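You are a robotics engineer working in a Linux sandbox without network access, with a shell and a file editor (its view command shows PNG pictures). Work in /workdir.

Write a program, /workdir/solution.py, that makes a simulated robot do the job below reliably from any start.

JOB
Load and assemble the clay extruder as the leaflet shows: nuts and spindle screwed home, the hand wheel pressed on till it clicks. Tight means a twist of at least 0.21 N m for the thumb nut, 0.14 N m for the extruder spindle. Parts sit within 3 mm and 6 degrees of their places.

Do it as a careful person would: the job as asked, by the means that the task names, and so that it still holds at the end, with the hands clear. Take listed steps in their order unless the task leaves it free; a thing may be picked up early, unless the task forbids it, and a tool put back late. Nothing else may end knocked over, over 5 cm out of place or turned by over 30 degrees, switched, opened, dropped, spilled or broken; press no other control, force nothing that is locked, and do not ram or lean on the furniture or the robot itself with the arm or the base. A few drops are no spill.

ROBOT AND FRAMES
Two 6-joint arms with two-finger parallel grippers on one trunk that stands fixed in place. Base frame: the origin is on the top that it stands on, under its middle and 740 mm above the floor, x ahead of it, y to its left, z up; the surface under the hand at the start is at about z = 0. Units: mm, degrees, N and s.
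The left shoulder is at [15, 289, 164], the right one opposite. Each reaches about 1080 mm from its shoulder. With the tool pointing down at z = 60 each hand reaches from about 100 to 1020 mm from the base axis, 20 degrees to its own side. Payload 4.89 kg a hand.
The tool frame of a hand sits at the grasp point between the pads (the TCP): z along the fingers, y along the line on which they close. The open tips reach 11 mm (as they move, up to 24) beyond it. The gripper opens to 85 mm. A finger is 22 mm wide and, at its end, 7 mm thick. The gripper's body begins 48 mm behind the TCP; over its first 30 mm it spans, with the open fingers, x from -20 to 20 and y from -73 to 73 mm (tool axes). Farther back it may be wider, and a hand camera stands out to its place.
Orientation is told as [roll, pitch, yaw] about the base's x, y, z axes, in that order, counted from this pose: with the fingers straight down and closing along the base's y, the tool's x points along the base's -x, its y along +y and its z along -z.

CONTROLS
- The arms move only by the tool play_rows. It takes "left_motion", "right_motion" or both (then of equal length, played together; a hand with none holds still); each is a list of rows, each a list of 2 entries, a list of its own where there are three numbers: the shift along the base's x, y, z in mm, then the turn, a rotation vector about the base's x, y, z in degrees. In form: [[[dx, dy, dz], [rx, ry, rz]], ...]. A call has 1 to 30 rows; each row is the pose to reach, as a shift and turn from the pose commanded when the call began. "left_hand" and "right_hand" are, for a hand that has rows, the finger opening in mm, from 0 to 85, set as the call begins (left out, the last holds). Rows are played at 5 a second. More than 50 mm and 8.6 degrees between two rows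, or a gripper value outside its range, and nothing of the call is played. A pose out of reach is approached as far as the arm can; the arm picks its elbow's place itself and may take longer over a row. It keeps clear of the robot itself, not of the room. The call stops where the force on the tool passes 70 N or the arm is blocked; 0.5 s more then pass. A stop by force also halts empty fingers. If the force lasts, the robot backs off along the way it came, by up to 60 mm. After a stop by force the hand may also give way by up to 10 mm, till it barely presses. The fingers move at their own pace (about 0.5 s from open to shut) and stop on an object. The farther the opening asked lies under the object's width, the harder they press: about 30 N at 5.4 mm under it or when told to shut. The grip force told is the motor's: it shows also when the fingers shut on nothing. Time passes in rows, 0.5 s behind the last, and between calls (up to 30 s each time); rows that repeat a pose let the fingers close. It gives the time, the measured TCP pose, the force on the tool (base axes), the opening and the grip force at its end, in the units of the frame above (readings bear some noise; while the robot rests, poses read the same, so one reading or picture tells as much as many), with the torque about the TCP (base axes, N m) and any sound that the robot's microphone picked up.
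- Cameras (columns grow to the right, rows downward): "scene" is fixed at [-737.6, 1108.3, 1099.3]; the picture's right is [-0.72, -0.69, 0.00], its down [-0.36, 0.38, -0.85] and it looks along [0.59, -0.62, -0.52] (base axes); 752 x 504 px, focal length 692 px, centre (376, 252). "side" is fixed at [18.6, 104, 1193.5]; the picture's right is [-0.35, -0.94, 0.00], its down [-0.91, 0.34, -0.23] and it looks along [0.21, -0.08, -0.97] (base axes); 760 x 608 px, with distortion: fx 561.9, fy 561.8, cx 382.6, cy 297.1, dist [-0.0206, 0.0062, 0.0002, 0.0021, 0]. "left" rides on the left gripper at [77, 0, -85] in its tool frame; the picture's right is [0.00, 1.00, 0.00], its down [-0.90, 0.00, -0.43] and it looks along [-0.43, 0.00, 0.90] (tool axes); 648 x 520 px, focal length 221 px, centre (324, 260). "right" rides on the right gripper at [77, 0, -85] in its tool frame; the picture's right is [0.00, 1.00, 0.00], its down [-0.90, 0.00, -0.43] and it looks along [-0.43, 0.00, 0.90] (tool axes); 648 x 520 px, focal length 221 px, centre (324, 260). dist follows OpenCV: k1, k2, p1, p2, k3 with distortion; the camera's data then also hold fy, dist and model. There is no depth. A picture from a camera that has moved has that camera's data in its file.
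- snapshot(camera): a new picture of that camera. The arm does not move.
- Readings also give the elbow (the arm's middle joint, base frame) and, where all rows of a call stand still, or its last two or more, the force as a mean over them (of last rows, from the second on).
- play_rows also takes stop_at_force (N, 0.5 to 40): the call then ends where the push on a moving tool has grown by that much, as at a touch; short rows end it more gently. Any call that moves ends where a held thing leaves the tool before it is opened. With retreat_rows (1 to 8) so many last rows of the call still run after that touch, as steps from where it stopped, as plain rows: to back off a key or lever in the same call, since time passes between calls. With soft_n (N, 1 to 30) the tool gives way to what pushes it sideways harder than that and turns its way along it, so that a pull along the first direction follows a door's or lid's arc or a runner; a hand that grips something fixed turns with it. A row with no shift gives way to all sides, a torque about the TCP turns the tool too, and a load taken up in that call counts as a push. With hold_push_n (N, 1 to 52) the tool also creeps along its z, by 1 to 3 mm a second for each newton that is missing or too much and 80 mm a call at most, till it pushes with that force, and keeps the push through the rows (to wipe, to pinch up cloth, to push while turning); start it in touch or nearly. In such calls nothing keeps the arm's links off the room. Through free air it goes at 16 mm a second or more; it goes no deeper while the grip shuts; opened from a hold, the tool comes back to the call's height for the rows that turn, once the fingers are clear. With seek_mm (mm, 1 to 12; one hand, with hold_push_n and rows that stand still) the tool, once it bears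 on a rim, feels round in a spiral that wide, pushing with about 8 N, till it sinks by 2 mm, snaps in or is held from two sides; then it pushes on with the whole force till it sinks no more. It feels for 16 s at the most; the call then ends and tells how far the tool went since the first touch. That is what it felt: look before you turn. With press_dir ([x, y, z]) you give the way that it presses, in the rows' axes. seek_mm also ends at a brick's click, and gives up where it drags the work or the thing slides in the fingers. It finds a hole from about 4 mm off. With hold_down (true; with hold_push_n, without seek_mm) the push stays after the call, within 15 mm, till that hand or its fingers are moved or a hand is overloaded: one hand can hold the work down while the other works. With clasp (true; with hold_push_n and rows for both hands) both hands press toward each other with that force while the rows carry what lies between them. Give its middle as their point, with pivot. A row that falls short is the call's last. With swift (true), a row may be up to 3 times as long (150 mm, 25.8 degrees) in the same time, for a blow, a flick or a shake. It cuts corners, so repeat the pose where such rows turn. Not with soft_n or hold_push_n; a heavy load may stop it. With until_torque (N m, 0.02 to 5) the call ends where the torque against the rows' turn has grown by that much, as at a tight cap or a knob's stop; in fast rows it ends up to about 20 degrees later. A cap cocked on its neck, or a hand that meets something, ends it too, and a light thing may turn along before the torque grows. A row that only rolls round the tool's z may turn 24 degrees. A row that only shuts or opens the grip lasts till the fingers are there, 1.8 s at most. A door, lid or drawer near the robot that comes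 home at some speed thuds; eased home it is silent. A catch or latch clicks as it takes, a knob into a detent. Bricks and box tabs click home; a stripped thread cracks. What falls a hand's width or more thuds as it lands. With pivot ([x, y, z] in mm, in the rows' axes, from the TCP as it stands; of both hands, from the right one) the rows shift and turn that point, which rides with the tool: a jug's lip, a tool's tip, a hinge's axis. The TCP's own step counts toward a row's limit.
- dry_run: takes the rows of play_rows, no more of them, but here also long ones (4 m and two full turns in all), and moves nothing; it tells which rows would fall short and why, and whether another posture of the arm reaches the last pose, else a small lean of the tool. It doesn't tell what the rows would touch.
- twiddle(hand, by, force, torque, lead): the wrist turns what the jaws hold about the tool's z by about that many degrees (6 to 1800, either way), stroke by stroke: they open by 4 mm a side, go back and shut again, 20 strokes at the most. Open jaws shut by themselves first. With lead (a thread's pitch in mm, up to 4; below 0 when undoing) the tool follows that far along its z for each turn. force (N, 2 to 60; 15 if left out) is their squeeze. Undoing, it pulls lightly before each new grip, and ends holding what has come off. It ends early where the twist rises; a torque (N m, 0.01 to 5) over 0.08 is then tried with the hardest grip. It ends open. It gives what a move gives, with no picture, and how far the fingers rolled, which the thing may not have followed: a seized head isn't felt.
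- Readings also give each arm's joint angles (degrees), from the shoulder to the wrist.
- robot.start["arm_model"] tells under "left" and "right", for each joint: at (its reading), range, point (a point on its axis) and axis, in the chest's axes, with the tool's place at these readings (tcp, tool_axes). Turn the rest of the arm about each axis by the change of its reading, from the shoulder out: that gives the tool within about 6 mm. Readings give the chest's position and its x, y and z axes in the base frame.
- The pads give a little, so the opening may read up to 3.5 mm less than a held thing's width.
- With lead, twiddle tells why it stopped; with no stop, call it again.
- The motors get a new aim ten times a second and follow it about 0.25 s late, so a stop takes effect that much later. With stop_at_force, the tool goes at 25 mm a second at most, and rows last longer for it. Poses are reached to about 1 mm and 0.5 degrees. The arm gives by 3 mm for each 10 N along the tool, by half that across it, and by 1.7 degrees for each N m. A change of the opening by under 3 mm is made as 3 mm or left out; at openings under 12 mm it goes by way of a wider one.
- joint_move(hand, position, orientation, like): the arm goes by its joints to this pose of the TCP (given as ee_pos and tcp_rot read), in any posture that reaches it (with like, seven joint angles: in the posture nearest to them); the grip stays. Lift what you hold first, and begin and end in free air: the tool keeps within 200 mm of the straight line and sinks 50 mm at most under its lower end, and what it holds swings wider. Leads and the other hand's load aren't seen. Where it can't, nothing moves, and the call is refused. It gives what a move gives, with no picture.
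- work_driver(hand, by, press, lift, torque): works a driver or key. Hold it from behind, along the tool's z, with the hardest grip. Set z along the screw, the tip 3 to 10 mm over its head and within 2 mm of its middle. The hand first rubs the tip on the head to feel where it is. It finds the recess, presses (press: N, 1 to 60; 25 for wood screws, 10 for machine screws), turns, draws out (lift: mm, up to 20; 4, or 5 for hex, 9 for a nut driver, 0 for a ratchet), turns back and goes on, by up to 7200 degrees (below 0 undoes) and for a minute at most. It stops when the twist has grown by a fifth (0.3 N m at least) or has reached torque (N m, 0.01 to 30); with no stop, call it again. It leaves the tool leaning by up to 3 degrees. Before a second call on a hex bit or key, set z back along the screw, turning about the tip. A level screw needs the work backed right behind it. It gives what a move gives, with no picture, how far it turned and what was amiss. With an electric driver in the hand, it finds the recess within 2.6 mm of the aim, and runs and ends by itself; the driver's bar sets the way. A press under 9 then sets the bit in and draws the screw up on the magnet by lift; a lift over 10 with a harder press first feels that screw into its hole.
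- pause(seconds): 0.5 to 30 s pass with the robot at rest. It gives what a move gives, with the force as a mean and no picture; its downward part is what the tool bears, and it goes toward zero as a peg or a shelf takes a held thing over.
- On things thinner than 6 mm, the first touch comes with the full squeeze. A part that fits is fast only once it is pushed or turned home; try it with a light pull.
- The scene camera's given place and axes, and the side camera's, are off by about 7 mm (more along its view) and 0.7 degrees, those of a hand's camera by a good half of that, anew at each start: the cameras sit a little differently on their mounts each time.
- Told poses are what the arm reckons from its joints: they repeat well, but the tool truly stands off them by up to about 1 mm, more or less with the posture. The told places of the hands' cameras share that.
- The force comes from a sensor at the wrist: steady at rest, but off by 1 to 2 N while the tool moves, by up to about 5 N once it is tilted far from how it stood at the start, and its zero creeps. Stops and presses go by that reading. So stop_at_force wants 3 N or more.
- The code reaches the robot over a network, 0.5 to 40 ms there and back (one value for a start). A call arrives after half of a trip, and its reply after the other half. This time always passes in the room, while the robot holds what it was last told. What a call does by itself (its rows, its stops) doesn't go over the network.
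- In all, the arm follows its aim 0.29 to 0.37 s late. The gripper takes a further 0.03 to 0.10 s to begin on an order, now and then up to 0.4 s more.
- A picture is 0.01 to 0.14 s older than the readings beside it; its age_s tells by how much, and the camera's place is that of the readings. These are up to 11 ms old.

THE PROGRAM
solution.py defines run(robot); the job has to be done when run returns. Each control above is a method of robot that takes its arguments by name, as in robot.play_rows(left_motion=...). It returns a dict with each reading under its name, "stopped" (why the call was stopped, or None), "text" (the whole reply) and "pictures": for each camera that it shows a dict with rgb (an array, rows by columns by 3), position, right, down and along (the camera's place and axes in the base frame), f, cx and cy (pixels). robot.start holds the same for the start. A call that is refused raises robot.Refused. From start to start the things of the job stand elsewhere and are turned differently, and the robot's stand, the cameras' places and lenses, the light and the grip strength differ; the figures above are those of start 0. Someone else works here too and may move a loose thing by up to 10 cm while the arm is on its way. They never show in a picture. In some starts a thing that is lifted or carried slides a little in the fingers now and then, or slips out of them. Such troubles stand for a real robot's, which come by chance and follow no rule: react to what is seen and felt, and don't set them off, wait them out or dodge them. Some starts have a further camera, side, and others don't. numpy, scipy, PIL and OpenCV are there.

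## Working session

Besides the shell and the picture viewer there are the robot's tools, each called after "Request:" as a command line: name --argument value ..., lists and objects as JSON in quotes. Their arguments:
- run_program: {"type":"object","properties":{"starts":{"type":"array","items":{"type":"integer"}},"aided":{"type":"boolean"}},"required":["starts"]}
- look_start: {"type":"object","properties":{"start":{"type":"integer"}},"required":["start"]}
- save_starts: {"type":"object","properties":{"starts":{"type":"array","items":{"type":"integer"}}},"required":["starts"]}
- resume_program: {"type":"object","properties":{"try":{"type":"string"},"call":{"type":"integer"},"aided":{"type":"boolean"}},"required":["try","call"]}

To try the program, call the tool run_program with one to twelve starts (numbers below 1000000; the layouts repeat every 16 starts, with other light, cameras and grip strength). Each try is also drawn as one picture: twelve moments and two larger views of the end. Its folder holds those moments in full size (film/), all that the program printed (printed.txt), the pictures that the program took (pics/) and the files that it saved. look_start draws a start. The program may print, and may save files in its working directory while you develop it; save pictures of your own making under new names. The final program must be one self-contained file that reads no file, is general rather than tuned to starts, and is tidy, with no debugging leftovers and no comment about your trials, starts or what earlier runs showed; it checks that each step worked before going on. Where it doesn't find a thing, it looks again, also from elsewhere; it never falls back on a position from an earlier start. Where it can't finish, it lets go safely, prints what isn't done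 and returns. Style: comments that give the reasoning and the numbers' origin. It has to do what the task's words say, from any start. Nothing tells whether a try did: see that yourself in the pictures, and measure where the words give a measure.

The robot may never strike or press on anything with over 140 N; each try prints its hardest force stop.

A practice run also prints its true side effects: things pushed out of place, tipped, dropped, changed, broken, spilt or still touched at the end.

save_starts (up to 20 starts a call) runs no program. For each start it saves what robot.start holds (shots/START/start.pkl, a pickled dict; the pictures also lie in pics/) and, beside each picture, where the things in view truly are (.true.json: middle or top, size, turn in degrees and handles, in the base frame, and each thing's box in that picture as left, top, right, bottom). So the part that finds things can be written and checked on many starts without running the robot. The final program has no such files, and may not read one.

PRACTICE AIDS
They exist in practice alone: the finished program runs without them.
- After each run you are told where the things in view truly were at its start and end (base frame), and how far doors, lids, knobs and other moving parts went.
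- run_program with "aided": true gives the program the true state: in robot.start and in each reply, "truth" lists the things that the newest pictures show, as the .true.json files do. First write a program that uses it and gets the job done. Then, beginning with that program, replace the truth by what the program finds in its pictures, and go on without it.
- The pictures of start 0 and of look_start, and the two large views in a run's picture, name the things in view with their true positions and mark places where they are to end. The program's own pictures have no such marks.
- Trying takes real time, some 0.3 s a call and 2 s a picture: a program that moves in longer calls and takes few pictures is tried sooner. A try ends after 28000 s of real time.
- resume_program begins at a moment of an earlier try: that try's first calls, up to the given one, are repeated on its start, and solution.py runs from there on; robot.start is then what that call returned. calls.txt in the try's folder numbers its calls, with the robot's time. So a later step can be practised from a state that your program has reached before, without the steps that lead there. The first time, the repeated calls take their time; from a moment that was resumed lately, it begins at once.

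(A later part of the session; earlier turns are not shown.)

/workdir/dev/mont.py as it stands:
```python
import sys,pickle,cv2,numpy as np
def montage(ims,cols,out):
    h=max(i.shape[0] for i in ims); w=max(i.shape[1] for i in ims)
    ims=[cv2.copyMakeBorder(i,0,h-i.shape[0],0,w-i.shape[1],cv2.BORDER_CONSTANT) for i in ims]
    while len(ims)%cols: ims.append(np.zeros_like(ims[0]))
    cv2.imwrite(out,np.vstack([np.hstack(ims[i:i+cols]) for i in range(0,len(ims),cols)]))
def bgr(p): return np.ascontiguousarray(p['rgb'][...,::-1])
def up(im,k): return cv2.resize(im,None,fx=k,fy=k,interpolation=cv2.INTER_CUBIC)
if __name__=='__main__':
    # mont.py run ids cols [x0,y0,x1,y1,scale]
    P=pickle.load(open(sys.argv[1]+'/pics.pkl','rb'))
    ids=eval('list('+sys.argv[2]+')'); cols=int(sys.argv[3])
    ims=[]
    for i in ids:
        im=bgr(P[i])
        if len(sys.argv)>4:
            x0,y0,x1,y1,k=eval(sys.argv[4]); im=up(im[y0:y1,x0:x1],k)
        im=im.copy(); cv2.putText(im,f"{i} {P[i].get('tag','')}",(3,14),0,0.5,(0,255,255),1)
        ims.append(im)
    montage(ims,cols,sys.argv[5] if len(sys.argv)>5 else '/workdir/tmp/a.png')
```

View /workdir/tmp/a.png

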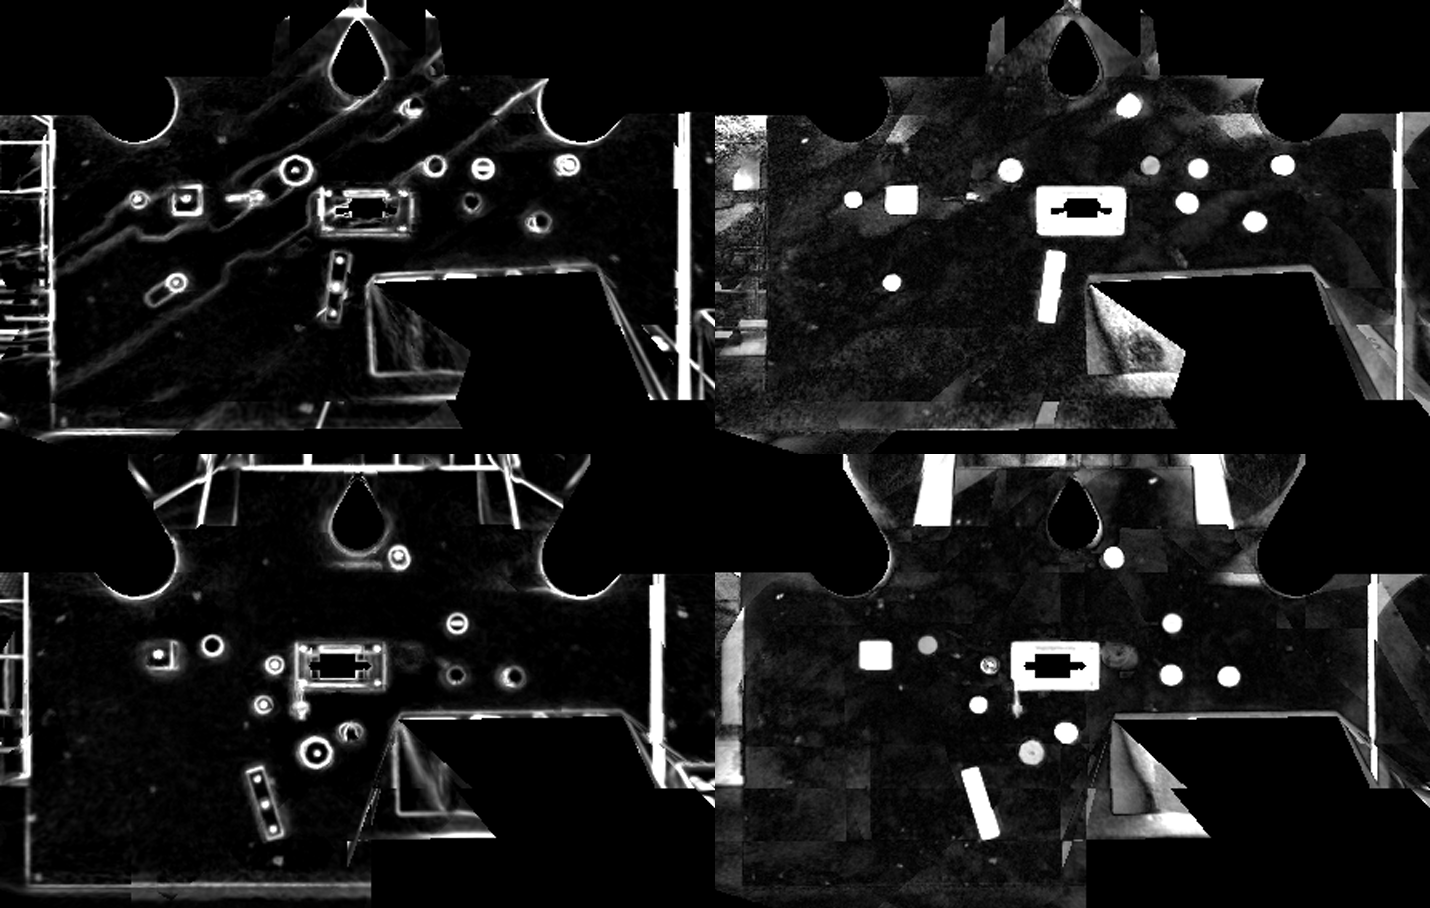

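```bash
cd /workdir; ls; ls src dev; wc -l src/*; cat src/a_geometry.py src/b_things.py
```

```text
dev
pics
runs
shots
solution.py
src
start0
tmp
dev:
__pycache__
ba0.py
ba1.py
collect.py
data.py
ex.py
mont.py
rect.py
t_cal.py
t_dims.py
t_dims2.py
t_hover.py
t_hue.py
t_mast.py
vis.py

src:
a_geometry.py
b_things.py
c_vision.py
c_vision2.py
d_motion.py
  166 src/a_geometry.py
   56 src/b_things.py
  148 src/c_vision.py
   34 src/c_vision2.py
  194 src/d_motion.py
  598 total
"""Load and assemble the clay extruder in the leaflet's order.

The hand cameras survey the table and are calibrated on the bolted-down stand. Each part is then
looked at closely, picked up, measured in the fingers, lowered by feel and checked in its seat.
Units are mm, degrees, N and N m. Sizes were measured in calibrated hand-camera pictures unless a
comment says otherwise.
"""
import itertools
from dataclasses import dataclass

import cv2
import numpy as np
from scipy.spatial.transform import Rotation

# ---------------------------------------------------------------------------------------------
# Geometry
# ---------------------------------------------------------------------------------------------

UP = np.array([0.0, 0.0, 1.0])
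DOWN = np.diag([-1.0, 1.0, -1.0])       # the tool's axes at roll, pitch and yaw 0


class Failure(Exception):
    """A step didn't work; the text says why."""


def turn(vector):
    return Rotation.from_rotvec(vector, degrees=True).as_matrix()


def spin(angle):
    return turn(angle * UP)


def unit(vectors):
    return vectors / np.linalg.norm(vectors, axis=-1, keepdims=True)


def turn_between(a, b):
    """The angle between two orientations."""
    return np.degrees(np.arccos(np.clip((np.sum(a * b) - 1) / 2, -1, 1)))


def ring(radius, z, count):
    angles = np.arange(count) * 2 * np.pi / count
    return np.stack([radius * np.cos(angles), radius * np.sin(angles), np.full(count, z)], axis=1)


def segment(start, end):
    """A straight edge. An edge is an array of dashes: pairs of points close behind one another."""
    count = int(np.clip(np.linalg.norm(np.subtract(end, start)) / 3, 2, 30))
    points = np.linspace(start, end, count + 2)[1:-1]
    return np.stack([points, points + 0.1 * unit(np.subtract(end, start))], axis=1)


def circle(diameter, z, x=0, y=0, lobes=0, wave=0):
    """A round edge, whose radius may rise and fall by wave so many times."""
    count = int(np.clip(diameter * 1.2, 14, 64))
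    angles = np.arange(count)[:, None] * 2 * np.pi / count + (0, 0.01)
    radii = diameter / 2 + wave * np.cos(lobes * angles)
    return np.stack([x + radii * np.cos(angles), y + radii * np.sin(angles), 0 * angles + z], axis=-1)


def polygon(corners):
    return np.concatenate([segment(a, b) for a, b in zip(corners, np.roll(corners, 1, axis=0))])


class Pose:
    """A frame: origin p, and axes in the columns of R."""

    def __init__(self, p=(0, 0, 0), R=np.eye(3)):
        self.p, self.R = np.array(p, float), R

    def __matmul__(self, other):
        return Pose(self.out_of(other.p), self.R @ other.R)

    def inverse(self):
        return Pose(-self.p @ self.R, self.R.T)

    def out_of(self, points):
        return points @ self.R.T + self.p

    def into(self, points):
        return (points - self.p) @ self.R

    def shifted(self, shift):
        return Pose(self.p + shift, self.R)

    def raised(self, height):
        return self.shifted(height * UP)

    def nudged(self, step, axes=np.eye(3)):
        """Shifted by step[:3] and turned about its origin by step[3:], both along these axes."""
        return Pose(self.p + axes @ step[:3], turn(axes @ step[3:]) @ self.R)

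    def backed(self, distance):
        return self.shifted(-distance * self.axis)

    @property
    def axis(self):
        return self.R[:, 2]

    @property
    def tilt(self):
        """The angle between the z axis and the plumb line, whichever end is up."""
        return np.degrees(np.arccos(min(1.0, abs(self.R[2, 2]))))


@dataclass
class Solid:
    """A box, or a cylinder along z, by its middle and half sizes."""
    pose: Pose
    half: tuple
    round: bool

    def placed(self, pose):
        return Solid(pose @ self.pose, self.half, self.round)

    def distance(self, points):
        """From the surface to each point; below zero inside."""
        local = np.abs(self.pose.into(points))
        if self.round:
            local[..., 0] = np.hypot(local[..., 0], local[..., 1])
            local[..., 1] = -np.inf
        over = local - self.half
        return np.linalg.norm(np.maximum(over, 0), axis=-1) + np.minimum(over.max(axis=-1), 0)

    def hides(self, eye, points):
        """Which points it hides from the eye. It counts 0.3 mm thinner, to leave its own edges."""
        start = self.pose.into(eye)
        ray = self.pose.into(points) - start + 1e-9
        half = np.array(self.half) - 0.3
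        middle, spread = -start / ray, np.abs(half / ray)
        if self.round:
            flat = np.sum(ray[..., :2] ** 2, axis=-1)
            nearest = -(ray[..., :2] @ start[:2]) / flat
            chord = nearest ** 2 - (start[:2] @ start[:2] - half[0] ** 2) / flat
            middle[..., :2] = nearest[..., None]
            spread[..., :2] = np.sqrt(np.maximum(chord, 0))[..., None]
        enter, leave = (middle - spread).max(axis=-1), (middle + spread).min(axis=-1)
        return np.maximum(enter, 0) < np.minimum(leave, 1)

    def edges(self, eye):
        """Its edges, with a cylinder's two contour lines as the eye sees them."""
        a, b, c = self.half
        if self.round:
            lines = [circle(2 * a, z) for z in (-c, c)]
            x, y, _ = self.pose.into(eye)
            for angle in np.arctan2(y, x) + np.array([-1, 1]) * np.arccos(a / max(a, np.hypot(x, y))):
                lines.append(segment(*[(a * np.cos(angle), a * np.sin(angle), z) for z in (-c, c)]))
        else:
            corners = list(itertools.product((-a, a), (-b, b), (-c, c)))
            lines = [segment(p, q) for p, q in itertools.combinations(corners, 2)
                     if np.count_nonzero(np.subtract(p, q)) == 1]
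        return self.pose.out_of(np.concatenate(lines))


def box(length, width, bottom, top, x=0, y=0):
    half = (length / 2, width / 2, (top - bottom) / 2)
    return Solid(Pose((x, y, (bottom + top) / 2)), half, False)


def cylinder(diameter, bottom, top, x=0, y=0):
    half = (diameter / 2, diameter / 2, (top - bottom) / 2)
    return Solid(Pose((x, y, (bottom + top) / 2)), half, True)


# ---------------------------------------------------------------------------------------------
# The things on the table. Each has its origin under its middle and z up, as it stands in use.
# ---------------------------------------------------------------------------------------------

@dataclass(eq=False)
class Kind:
    name: str
    solids: list
    marks: tuple = ()       # edges besides those of the solids: holes and inlays
    drawn: tuple = None     # the solids whose edges show, if not all
    clear: bool = False     # hides none of its edges
    period: float = 0       # it looks the same after this turn about z; 0 if after any turn
    hue: tuple = (0, 0)     # log(red / green) and log(blue / green), less those of the table
    holed: bool = False     # the middle of its top is dark

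    def outline(self, eye):
        """The edges that an eye at this place, in the thing's own frame, can see."""
        drawn = self.solids if self.drawn is None else self.drawn
        dashes = np.concatenate([solid.edges(eye) for solid in drawn] + list(self.marks))
        # A mark may lie in a shallow recess, so the last 6 mm of its line of sight don't count.
        points, first_mark = dashes[:, 0].copy(), len(dashes) - sum(map(len, self.marks))
        points[first_mark:] += 6 * unit(eye - points[first_mark:])
        hidden = [solid.hides(eye, points) for solid in self.solids]
        return dashes if self.clear else dashes[~np.any(hidden, axis=0)]


STAR = ring(1, 0, 10) * np.tile([[9.6], [4.8]], (5, 1)) + 12 * UP
SLOT = [(-9.5, -2, 12), (9.5, -2, 12), (9.5, 2, 12), (-9.5, 2, 12)]
FRAME = [box(87.5, 157.5, 0, 8), box(59.8, 131.4, 54, 65.8),
         cylinder(15, 8, 140.2, y=-50), cylinder(15, 8, 140.2, y=50)]
STUDS = [cylinder(8, 140, 168, y=y) for y in (-50, 50)]
BOLTS = [circle(8, 8.5, x, y) for x in (-33, 33) for y in (-69, 69)]
STAND = Kind("stand", FRAME + STUDS, [circle(23.7, 62), circle(6, 168, y=-50), circle(6, 168, y=50)] + BOLTS,
             drawn=FRAME, period=180)
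LEAFLET = Kind("leaflet", [Solid(Pose((0, 0, 133), turn((0, 35, 0))), (0.5, 210, 161), False)])

MAST = [cylinder(96, 0, 60), box(180, 58, 85, 122, x=-12), cylinder(44, 0, 900)]
ARM_FEET = [cylinder(150, 0, 230, 60, y) for y in (-420, 420)]

# Rounded edges make the outlines up to 1 mm smaller than the things.
DIE = Kind("star die", [cylinder(34, 0.6, 12)], [polygon(STAR)], period=72, holed=True)
BARREL = Kind("barrel", [cylinder(45, 0.5, 73.7)], [circle(37.2, 73.7), circle(36, 0.5)], clear=True)
PINK = Kind("pink billet", [cylinder(32, 1.2, 21.6)])
YELLOW = Kind("yellow billet", [cylinder(32, 1.2, 21.6)])
PISTON = Kind("piston", [cylinder(34.4, 1.5, 18.5)])
YOKE = Kind("yoke", [box(131.7, 29.5, 0, 9.8)],
            [circle(22, 10), circle(10, 10), circle(8.7, 10, x=-50), circle(8.7, 10, x=50)], period=180)
NUT = Kind("thumb nut", [cylinder(28, 5.5, 15.5), cylinder(16, 0, 5.5)], [circle(8.6, 15.5)], holed=True)
SPINDLE = Kind("spindle", [cylinder(26, 43, 60), cylinder(8, 0, 43), cylinder(8, 60, 72)])
WHEEL = Kind("hand wheel", [cylinder(46, 3, 17.5)], drawn=(), period=45, holed=True,
             marks=[circle(47.6, z, lobes=8, wave=0.7) for z in (3.5, 17.5)] + [circle(8, 20)])
BLUE = Kind("blue billet", [cylinder(32, 1.2, 21.6)])
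RIBBON = Kind("ribbon die", [cylinder(34, 0.6, 12)], [polygon(SLOT)], period=180, holed=True)
REST = Kind("spindle rest", [box(50, 50, 0, 24)], [circle(11, 24)], period=90, holed=True)
```

```bash
cd /workdir; cat src/c_vision.py src/c_vision2.py
```

```text
# ---------------------------------------------------------------------------------------------
# Fitting shapes to pictures
# ---------------------------------------------------------------------------------------------

FINGER_ROW = 278    # the fingers cover the picture from here down, at any opening
FAINT_EDGE = 0.012  # relative contrast per pixel; grain stays below it, the clear barrel above


def sample(image, pixels):
    flat = pixels.reshape(-1, pixels.shape[-2], 2).astype(np.float32)
    values = cv2.remap(image, flat, None, cv2.INTER_LINEAR, borderMode=cv2.BORDER_REPLICATE)
    return values.reshape(pixels.shape[:-1] + image.shape[2:])


class View:
    """A hand camera's picture. The arm holds the camera's measured offset from its told place."""

    def __init__(self, picture, arm, between_fingers=False):
        self.arm, self.last_row = arm, 400 if between_fingers else FINGER_ROW
        axes = np.stack([picture[key] for key in ("right", "down", "along")], axis=1)
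        self.told = Pose(picture["position"], Rotation.from_matrix(axes).as_matrix())
        self.focal = np.array([picture["f"], picture.get("fy", picture["f"])])
        self.centre = np.array([picture["cx"], picture["cy"]]) - 0.5    # in array indices
        self.distortion = picture.get("dist")
        image = cv2.GaussianBlur(picture["rgb"][:self.last_row + 8].astype(np.float32), (0, 0), 0.7) + 4
        self.image = image / np.median(image[:FINGER_ROW], axis=(0, 1))     # the table turns grey
        # Colour counts for more than brightness, since shadows make edges of brightness only.
        mixed = self.image @ np.array([[1, 1, 1], [4, -4, 0], [0, -4, 4]], np.float32).T / 3
        light = cv2.GaussianBlur(mixed[..., 0], (0, 0), 6)[..., None] + 0.2
        self.slopes = [cv2.Scharr(mixed, -1, *way, scale=1 / 32) / light for way in ((1, 0), (0, 1))]

    @property
    def camera(self):
        return self.told @ self.arm.mount

    def project(self, points, camera=None):
        local = (camera or self.camera).into(points)
        flat = local[..., :2] / np.maximum(local[..., 2:], 1e-3)
        if self.distortion is not None:
            k1, k2, p1, p2, k3 = self.distortion
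            flat = np.clip(flat, -2, 2)
            r2 = np.sum(flat ** 2, axis=-1, keepdims=True)
            flat = (flat * (1 + r2 * (k1 + r2 * (k2 + r2 * k3)) + 2 * (flat @ (p2, p1))[..., None])
                    + r2 * (p2, p1))
        return flat * self.focal + self.centre

    def shows(self, pixels):
        return np.all((pixels > 3) & (pixels < (self.image.shape[1] - 4, self.last_row)), axis=-1)

    def trace(self, kind, pose, covers=()):
        """The visible edge points in the thing's frame, their pixels, and the normals there."""
        dashes = kind.outline(pose.into(self.camera.p))
        for solid in covers:
            dashes = dashes[~solid.hides(self.camera.p, pose.out_of(dashes[:, 0]))]
        pixels = self.project(pose.out_of(dashes))
        normals = unit((pixels[:, 1] - pixels[:, 0])[:, ::-1] * (1, -1) + 1e-12)
        return dashes[:, 0], pixels[:, 0], normals

    def contrast(self, pixels, normals):
        """How fast the colour changes across an edge, and along it."""
        dx, dy = (sample(slope, pixels) for slope in self.slopes)
        nx, ny = normals[..., :1].astype(np.float32), normals[..., 1:].astype(np.float32)
        return np.linalg.norm(dx * nx + dy * ny, axis=-1), np.linalg.norm(dy * nx - dx * ny, axis=-1)

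    def nearest_edges(self, pixels, normals, reach):
        """How far off along each normal a strong edge lies, and how surely it is one (0 to 1)."""
        steps = np.linspace(-reach - 0.5, reach + 0.5, 17)
        normals = normals[:, None]
        across, along = self.contrast(pixels[:, None] + steps[:, None] * normals, normals)
        peaks = (across[:, 1:-1] >= across[:, :-2]) & (across[:, 1:-1] > across[:, 2:])
        best = np.argmax(peaks * across[:, 1:-1] / (1 + (2 * steps[1:-1] / reach) ** 2), axis=1) + 1
        each = np.arange(len(best))
        before, peak, after = (across[each, best + shift] for shift in (-1, 0, 1))
        vertex = np.clip(0.5 * (before - after) / np.minimum(before - 2 * peak + after, -1e-6), -1, 1)
        sure = peaks.any(axis=1) * np.maximum(edgeness(peak, along[each, best]), 0)
        return steps[best] + vertex * (steps[1] - steps[0]), sure


def edgeness(across, along):
    """Near 1 on a clear edge that runs the right way, about 0 on grain and bare table."""
    return (across ** 2 - along ** 2) / (across ** 2 + along ** 2 + FAINT_EDGE ** 2)


def grid(reach, step, first=(1, 0, 0), second=(0, 1, 0)):
    """Shifts that cover a disc."""
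    steps = np.arange(-(reach // step), reach // step + 1) * step
    pairs = np.array([pair for pair in itertools.product(steps, steps) if np.hypot(*pair) <= reach])
    return pairs @ np.array([first, second], float)


def search(kind, poses, shifts, views, covers=()):
    """Of these poses, each under all these shifts, the one whose edges fit the pictures best."""
    scores = np.zeros((len(poses), len(shifts)))
    for view, (row, pose) in itertools.product(views, enumerate(poses)):
        points, _, normals = view.trace(kind, pose, covers)
        if len(points):
            thin = slice(None, None, len(points) // 130 + 1)
            pixels = view.project(pose.out_of(points[thin]) + shifts[:, None])
            across, along = view.contrast(pixels, normals[thin])
            strength = edgeness(across, along) * np.minimum(across / FAINT_EDGE + 2, 12) ** 0.5
            scores[row] += np.mean(strength * view.shows(pixels), axis=1)
    row, column = np.unravel_index(np.argmax(scores), scores.shape)
    return poses[row].shifted(shifts[column])


def fit(kind, pose, views, leeway, axes=np.eye(3), covers=(), calibrate=False, reaches=(2.5, 1.5, 1.5)):
    """Draw the outline onto the edges in the pictures, by robust least squares.

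    leeway tells how far the pose may be off: three shifts and three turns along axes, 0 where it
    is known. With calibrate, the camera's mount is fitted too. Returns the pose, and the share
    of the outline that lies on edges.
    """
    arm = views[0].arm
    mount_leeway = (3, 3, 7, 0.3, 0.3, 0.3) if calibrate else (0,) * 6      # as the task gives it
    basis = np.array([row for row in np.diag([*leeway, *mount_leeway]) if row.any()], float).reshape(-1, 12)
    start, mount, x, quality = pose, arm.mount, np.zeros(len(basis)), 0.0

    def state(x):
        step = x @ basis
        return start.nudged(step[:6], axes), mount.nudged(step[6:])

    for reach in reaches:
        nearby = [state(x + 1e-3 * row) for row in np.eye(len(x))]
        misses, weights, slopes = [], [], []
        for view in views:
            points, pixels, normals = view.trace(kind, pose, covers)
            points, pixels, normals = (a[view.shows(pixels)] for a in (points, pixels, normals))
            if len(points):
                miss, sure = view.nearest_edges(pixels, normals, reach)
                moved = [view.project(p.out_of(points), view.told @ m if calibrate else None)
                         for p, m in nearby]
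                slopes.append(np.sum((np.reshape(moved, (len(x), *pixels.shape)) - pixels) * normals, -1))
                misses.append(miss)
                weights.append(sure)
        if not misses:
            return pose, 0.0
        miss, sure, slope = np.concatenate(misses), np.concatenate(weights), np.hstack(slopes) * 1e3
        step = np.zeros(len(x))
        for _ in range(5):
            weight = sure / (1 + ((miss - step @ slope) / (0.3 * reach)) ** 2)
            # Neighbouring points err alike, so each counts as if it were good to one pixel.
            step = np.linalg.solve(slope * weight @ slope.T + np.eye(len(x)), slope * weight @ miss - x)
        x = x + step
        quality = np.mean(sure / (1 + ((miss - step @ slope) / 0.7) ** 4))
        pose, arm.mount = state(x)
    return pose, quality


# ---------------------------------------------------------------------------------------------
# Finding things
# ---------------------------------------------------------------------------------------------

CELL = 3
MAP = np.stack(np.meshgrid(np.arange(-130, 720, CELL), np.arange(-670, 670, CELL), 12, indexing="ij"),
               axis=-1)[:, :, 0].astype(float)      # the reachable table, at the parts' mid-height


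def hue_of(colour):
    return np.log(colour[..., [0, 2]] / colour[..., 1:2])


def top_view(views, covers):
    """The table from above: hue against the surroundings, and how busy with edges each spot is.

    The median over the views removes glints, the arms and their shadows.
    """
    layers = []
    for view in views:
        eye, pixels = view.camera.p, view.project(MAP)
        seen = view.shows(pixels) & (np.linalg.norm(MAP - eye, axis=-1) < 1.75 * eye[2])
        for solid in covers:
            seen[seen] = ~solid.hides(eye, MAP[seen])
        busy = cv2.GaussianBlur(np.hypot(*view.slopes)[..., 0], (0, 0), 1.5)
        layer = np.dstack([hue_of(sample(view.image, pixels)), sample(busy, pixels)])
        layers.append(np.where(seen[..., None], layer, np.inf))
    layers = np.sort(layers, axis=0)
    count = np.isfinite(layers).sum(axis=0, keepdims=True)
    median = np.nan_to_num(np.take_along_axis(layers, count // 2, axis=0)[0], posinf=0)
    coarse = np.clip(median * 400 + 128, 0, 255).astype(np.uint8)
    return (median - (cv2.medianBlur(coarse, 61) - 128.0) / 400) * (count[0] > 0)
```

```bash
cd /workdir; cat src/d_motion.py; cat dev/collect.py dev/vis.py dev/data.py
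```

```text
# ---------------------------------------------------------------------------------------------
# Moving an arm
# ---------------------------------------------------------------------------------------------

TABLE = box(4000, 4000, -100, 0)
TRAVEL_GAP = 14     # kept from all things while crossing the table: survey error plus cut corners
LEAST_GAP = 0.5     # on the slow way in and out; the hand's model has its own margins


def fingertip(opening):
    """How far the tips reach beyond the TCP: the fingers swing on links of 57.5 mm."""
    return np.sqrt(57.5 ** 2 - (opening / 2 - 5.7) ** 2) - 33


def hand_balls(opening):
    """Balls (x, y, z, radius) in the tool frame that cover the hand, more amply toward the back."""
    y, z = opening / 2, fingertip(opening)
    finger = [(x, y + 3.5, z - 3.5, 3.5) for x in (-7.5, 0, 7.5)]
    finger += [(x, y + 7, z - back, 7.5) for x in (-5, 5) for back in (13, 23, 33)]
    finger += [(x, y + 17, z - 53, 16) for x in (-7, 7)]
    finger += [(0, 25, -72, 24), (0, 53, -80, 25)]
    body = [(0, 0, -back, 46) for back in (112, 145, 178)]
    fittings = [(-40, 0, -100, 29), (55, 0, -112, 20), (81, 0, -96, 28)]    # side box and camera
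    mirrored = [(x, -y, z, radius) for x, y, z, radius in finger]
    return np.array(finger + mirrored + body + fittings)


class Arm:
    """One arm: its shape, collision-free routes, and the robot's calls that move it.

    The link lengths and joint ranges are those of robot.start["arm_model"]. They serve to keep
    the wrist off the room; whether the robot is in its own way is left to dry_run.
    """

    def __init__(self, robot, name):
        self.robot, self.name, self.reply = robot, name, robot.start
        self.side = 1 if name == "left" else -1
        self.base = np.array([60.0, 420.0 * self.side, 164.0])

    def reading(self, key):
        return self.reply[f"{self.name}_{key}"]

    @property
    def pose(self):
        angles = Rotation.from_euler("xyz", self.reading("tcp_rot"), degrees=True)
        return Pose(self.reading("ee_pos"), angles.as_matrix() @ DOWN)

    def wrist(self, p, axis):
        """The wrist's centre, the arm's forward and sideways directions, and joint 5's axis."""
        centre = p - 242 * axis
        x, y, _ = centre - self.base
        heading = np.arctan2(y, x) + self.side * np.arcsin(min(1.0, 134 / np.hypot(x, y)))
        forward = np.array([np.cos(heading), np.sin(heading), 0])
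        sideways = np.array([-forward[1], forward[0], 0])
        return centre, forward, sideways, unit(np.cross(axis, sideways))

    def roll(self, pose):
        """The last joint's angle, counted like yaw."""
        hinge = self.wrist(pose.p, pose.axis)[3]
        return np.degrees(np.arctan2(-hinge @ pose.R[:, 1], -hinge @ pose.R[:, 0]))

    def rolled(self, p, roll, axis=-UP):
        """The pose with this tool axis and this angle of the last joint."""
        x = -self.wrist(np.array(p, float), axis)[3]
        return Pose(p, np.stack([x, np.cross(axis, x), axis], axis=1) @ spin(-roll))

    def link_balls(self, pose):
        """Balls that cover wrist and forearm, or None where the joints can't take the pose."""
        centre, forward, sideways, hinge = self.wrist(pose.p, pose.axis)
        bend = centre - 100 * hinge
        ahead, above = (bend - self.base) @ forward, (bend - self.base)[2]
        span = np.hypot(ahead, above)
        near_singular = abs(pose.axis @ sideways) > 0.9 or (centre - self.base) @ forward < 60
        if near_singular or not 130 < span < 790 or abs(self.roll(pose)) > 168:
            return None
        lift = np.arctan2(above, ahead) + np.arccos((425 ** 2 - 392 ** 2 + span ** 2) / (850 * span))
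        elbow = self.base + 425 * (np.cos(lift) * forward + np.sin(lift) * UP)
        forearm = np.linspace(bend + 127 * self.side * sideways, elbow, 6)
        centres = np.vstack([centre, bend, (centre + bend) / 2, (bend + forearm[0]) / 2, forearm])
        return np.column_stack([centres, np.full(len(centres), 70)])

    def gaps(self, poses, opening, solids, load=None):
        """The least gap to each solid over these poses; load holds balls in the tool frame."""
        links = [self.link_balls(pose) for pose in poses]
        if any(balls is None for balls in links):
            return np.full(len(solids), -np.inf)
        hand = hand_balls(opening) if load is None else np.vstack([hand_balls(opening), load])
        balls = np.vstack(links + [np.column_stack([pose.out_of(hand[:, :3]), hand[:, 3]])
                                   for pose in poses])
        return np.array([(solid.distance(balls[:, :3]) - balls[:, 3]).min() for solid in solids])

    def line(self, start, end, step=40):
        """Poses from after start to end; the last joint turns the way that its range allows."""
        rolls = self.roll(start), self.roll(end)
        count = int(np.linalg.norm(end.p - start.p) / step + 1)
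        while True:
            poses = [self.rolled(start.p + s * (end.p - start.p), rolls[0] + s * (rolls[1] - rolls[0]),
                                 unit(start.axis + s * (end.axis - start.axis)))
                     for s in np.arange(1, count + 1) / count]
            widest = max(turn_between(a.R, b.R) for a, b in zip([start] + poses, poses))
            if widest < 8.3 or count > 150:       # a row may turn by 8.6 degrees
                return poses
            count = int(count * widest / 8) + 1

    def rows(self, poses):
        """The poses as rows, counted from where the tool is, with no jump at half a turn."""
        now, rows, last = self.pose, [], np.zeros(3)
        for pose in poses:
            vector = Rotation.from_matrix(pose.R @ now.R.T).as_rotvec(degrees=True)
            if np.linalg.norm(vector - last) > 180 and np.linalg.norm(vector) > 1:
                vector = vector - 360 * unit(vector)
            rows.append([(pose.p - now.p).tolist(), vector.tolist()])
            last = vector
        return {f"{self.name}_motion": rows}

    def reaches(self, legs):
        """Ask the robot whether it can follow these legs; each is thinned to fit 30 rows."""
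        poses = []
        for leg in legs:
            poses += leg[::-1][::-(-len(leg) // (30 // len(legs)))][::-1]
        try:
            return "every row is in reach" in self.robot.dry_run(**self.rows(poses))["text"]
        except self.robot.Refused:
            return False

    def legs(self, corners):
        return [self.line(a, b) for a, b in zip(corners, corners[1:])]

    def hub(self, height, roll=0):
        """A pose well away from the mast and both arm bases, where the tool can turn freely."""
        return self.rolled((360, 170 * self.side, height), roll)

    def could_reach(self, poses):
        """Whether the robot can take these poses in turn when it comes from well above."""
        above = poses[0].raised(max(0, 330 - poses[0].p[2]))
        start = self.pose.raised(max(0, 330 - self.pose.p[2]))
        return self.reaches(self.legs([self.pose, start, self.hub(330, self.roll(above)), above] + poses))

    def route(self, end, opening, solids, load=None):
        """Legs up, across and down to end, at the lowest height that clears everything."""
        start = self.pose
        if np.linalg.norm(end.p[:2] - start.p[:2]) < 12 and turn_between(start.R, end.R) < 8:
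            legs = self.legs([start, end])
            if self.gaps(legs[0], opening, solids).min() > LEAST_GAP and self.reaches(legs):
                return legs
        lowest = max(start.p[2], end.p[2])
        heights = [lowest] + [z for z in (130, 180, 230, 280, 330, 380, 430) if z > lowest]
        for by_hub, height in itertools.product((False, True), heights):
            tops = [pose.raised(height - pose.p[2]) for pose in (start, end)]
            hubs = [self.hub(height, self.roll(top)) for top in tops] if by_hub else []
            legs = self.legs([start, tops[0]] + hubs + [tops[1], end])
            across = [tops[0]] + sum(legs[1:-1], [])
            if (self.gaps(across, opening, solids, load).min() > TRAVEL_GAP
                    and self.gaps(legs[-1], opening, solids).min() > LEAST_GAP
                    and self.reaches(legs)):
                return legs
        return None

    def call(self, control, **arguments):
        """Run a control of the robot; returns why it was stopped, or None."""
        self.reply = getattr(self.robot, control)(**arguments)
        return self.reply["stopped"]

    def follow(self, poses, **options):
        for first in range(0, len(poses), 30):
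            stopped = self.call("play_rows", **self.rows(poses[first:first + 30]), **options)
            if stopped:
                return stopped
        return None

    def slide(self, end, step=20, **options):
        """A straight move; returns why it was stopped, or None."""
        return self.follow(self.line(self.pose, end, step), **options)

    def settle(self, pose):
        """Take out the millimetre by which a move misses its pose."""
        for _ in range(3):
            if np.linalg.norm(pose.p - self.pose.p) < 0.25 and turn_between(pose.R, self.pose.R) < 0.2:
                return
            self.slide(pose)

    def travel(self, end, solids, load=None):
        legs = self.route(end, self.reading("opening"), solids, load)
        if legs is None:
            raise Failure(f"the {self.name} hand finds no free way")
        for leg in legs:
            idle = len(leg) == 1 and np.linalg.norm(leg[0].p - self.pose.p) < 2 and leg is not legs[-1]
            if not idle and self.follow(self.line(self.pose, leg[-1])):
                raise Failure(f"the {self.name} hand was stopped on its way: {self.reply['stopped']}")

    def grip(self, opening):
        self.follow([self.pose] * 3, **{f"{self.name}_hand": float(np.clip(opening, 0, 85))})

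import sys,pickle,time
exec(open('/workdir/src/a_geometry.py').read()); exec(open('/workdir/src/d_motion.py').read())
def run(robot):
    arms={h:Arm(robot,h) for h in('left','right')}; pics=[]; T={}
    def note(tr):
        for t in tr or []:
            k=t["name"]
            if abs(t["centre"][1])>640: continue
            if k=='thumb nut':
                k='thumb nut A' if 'thumb nut A' not in T or np.hypot(*np.subtract(T['thumb nut A']['centre'],t['centre'])[:2])<20 else 'thumb nut B'
            T[k]=t
    note(robot.start['truth'])
    def snap(a,tag):
        r=robot.snapshot(camera=a.name); p=dict(r['pictures'][a.name]); note(r['truth'])
        p.update(tag=tag,cam=a.name,truth=r['truth'],tool=(a.pose.p,a.pose.R),opening=a.reading('opening')); pics.append(p)
    high=[box(4000,4000,-100,270)]
    def park(a,sol): a.travel(a.rolled((400,430*a.side,330),0),sol)
    try:
        park(arms['right'],high)
        for h in ('left','right'):
            a=arms[h]
            for x,y,yaw in ((440,150,0),(260,120,0),(340,330,0),(280,130,-90),(280,280,90),(300,270,140)):
                try: a.travel(Pose((x,y*a.side,320),spin(yaw*a.side)@DOWN),high); snap(a,'survey')
                except Failure as e: print(h,x,y,e)
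            park(a,high)
        S=np.array(T['blue clay billet']['centre'],float)*[1,1,0]+[-20,-325,0]
        L=T['leaflet']; LP=Pose((*L['centre'][:2],0),spin(L['yaw']))
        slab=Solid(Pose((0,0,133),turn([-35,0,0])),(218,12,170),False)
        fixed=[TABLE,slab.placed(LP),box(436,100,0,140,y=50).placed(LP)]+[s.placed(Pose(S)) for s in (box(90,160,0,8),box(60,132,55,66),cylinder(15,0,169,y=50),cylinder(15,0,169,y=-50))]
        def sol(skip=None):
            return fixed+[(box(*t['size'][:2],0,t['size'][2]) if k in('extruder yoke','spindle rest') else cylinder(70,0,26) if k=='extruder spindle' else cylinder(t['size'][0],0,t['size'][2])).placed(Pose((*t['centre'][:2],0),spin(t['yaw']))) for k,t in T.items() if k not in('leaflet',skip)]
        for h in ('left','right'):
            a=arms[h]
            for i,roll in enumerate((0,-75,-150,150,75,20)):
                p=a.rolled(S+[0,0,(215,265)[i%2]],roll); p=p.shifted(-35*p.R[:,0])
                try: a.travel(p,sol()); snap(a,'stand')
                except Failure as e: print(h,roll,e)
            park(a,sol())
        rng=np.random.default_rng(1); last=None
        for k,t in sorted(T.items(),key=lambda kt:kt[1]['centre'][1]):
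            if k in('leaflet','spindle rest','blue clay billet'): continue
            c=np.array(t['centre'],float); a=arms['left' if c[1]>0 else 'right']; t0=time.time(); n=0
            if last is not None and last is not a: park(last,sol())
            last=a; w=min(t['size'][:2])+18; a.grip(w); S_=sol(k)
            C=[]
            for yaw in range(0,360,20):
                for lean in (0,20,-20,35,-35):
                    R=spin(yaw)@turn([0,lean,0])@DOWN; g=Pose((c[0],c[1],(50 if 'barrel' in k else 5)+11*np.sin(np.radians(abs(lean)))),R).backed(fingertip(w))
                    gp=a.gaps([g,g.backed(30),g.backed(60)],w,S_)
                    if gp.min()>.5: C.append((abs(lean)*10+np.sum(np.maximum(0,20-gp[1:])**2)+rng.uniform(0,30),lean,g))
            for _,lean,g in sorted(C,key=lambda c:c[0]):
                n+=1
                if a.could_reach([g.backed(60),g]): break
            else: print('NO GRASP',k,c,n); continue
            if n>25: print(k,c,'lean',lean,'tries',n,'of',len(C),round(time.time()-t0,1))
            try: a.travel(g.backed(60),sol()); snap(a,'hover '+k)
            except Failure as e: print(k,e)
    finally:
        pickle.dump(dict(pics=pics,T=T),open('data.pkl','wb'))
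import sys; sys.path.insert(0,'/workdir/dev')
from data import *
import time
for f in ('a_geometry','b_things','c_vision','c_vision2'): exec(open(f'/workdir/src/{f}.py').read())
class FakeArm:
    def __init__(s,name): s.name=name; s.mount=Pose()
def dataset(s):
    D=load(s); arms={h:FakeArm(h) for h in('left','right')}; V=[]
    for p in D['pics']:
        v=View(p,arms[p['cam']]); v.tag=p['tag']; v.pic=p; V.append(v)
    return D['T'],arms,V
def draw(v,kind,pose,k=4,half=60,covers=()):
    pts,u,n=v.trace(kind,pose,covers); c=np.clip(u.mean(0).astype(int),half,(648-half,520-half)) if len(u) else np.array([324,260]); o=c-half
    im=up(bgr(v.pic)[o[1]:o[1]+2*half,o[0]:o[0]+2*half],k)
    for a in u: cv2.circle(im,tuple((((a-o+.5)*k-.5)*8).round().astype(int).tolist()),6,(0,255,0),-1,cv2.LINE_AA,3)
    return im
def yaw(pose): return np.degrees(np.arctan2(pose.R[1,0],pose.R[0,0]))
def vec(m): return np.r_[m.p,Rotation.from_matrix(m.R).as_rotvec(degrees=True)]
np.set_printoptions(precision=2,suppress=True,linewidth=170)
KINDS={'star die':DIE,'extruder barrel':BARREL,'pink clay billet':PINK,'yellow clay billet':YELLOW,'extruder piston':PISTON,'extruder yoke':YOKE,'thumb nut A':NUT,'thumb nut B':NUT,'extruder spindle':SPINDLE,'hand wheel':WHEEL,'blue clay billet':BLUE,'ribbon die':RIBBON,'spindle rest':REST}
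def calibrated(s):
    cal=pickle.load(open('/workdir/tmp/cal.pkl','rb')); T,arms,V=dataset(s)
    for h,a in arms.items(): c=cal[s,h]; a.mount=Pose(*c[:2]); a.stand=Pose(*c[2:])
    return T,arms,V
def true_leaflet(T): L=T['leaflet']; return Pose((*L['centre'][:2],0),spin(L['yaw']+90))
import sys,pickle,glob,cv2,numpy as np
sys.path.insert(0,'/workdir/dev')
from mont import montage,bgr,up
def load(s):
    f=sorted(glob.glob(f'/workdir/runs/01[45]_start{s}/data.pkl'))[-1]; return pickle.load(open(f,'rb'))
def starts(): return sorted(int(f.split('start')[1].split('/')[0]) for f in glob.glob('/workdir/runs/01[45]_start*/data.pkl'))
```

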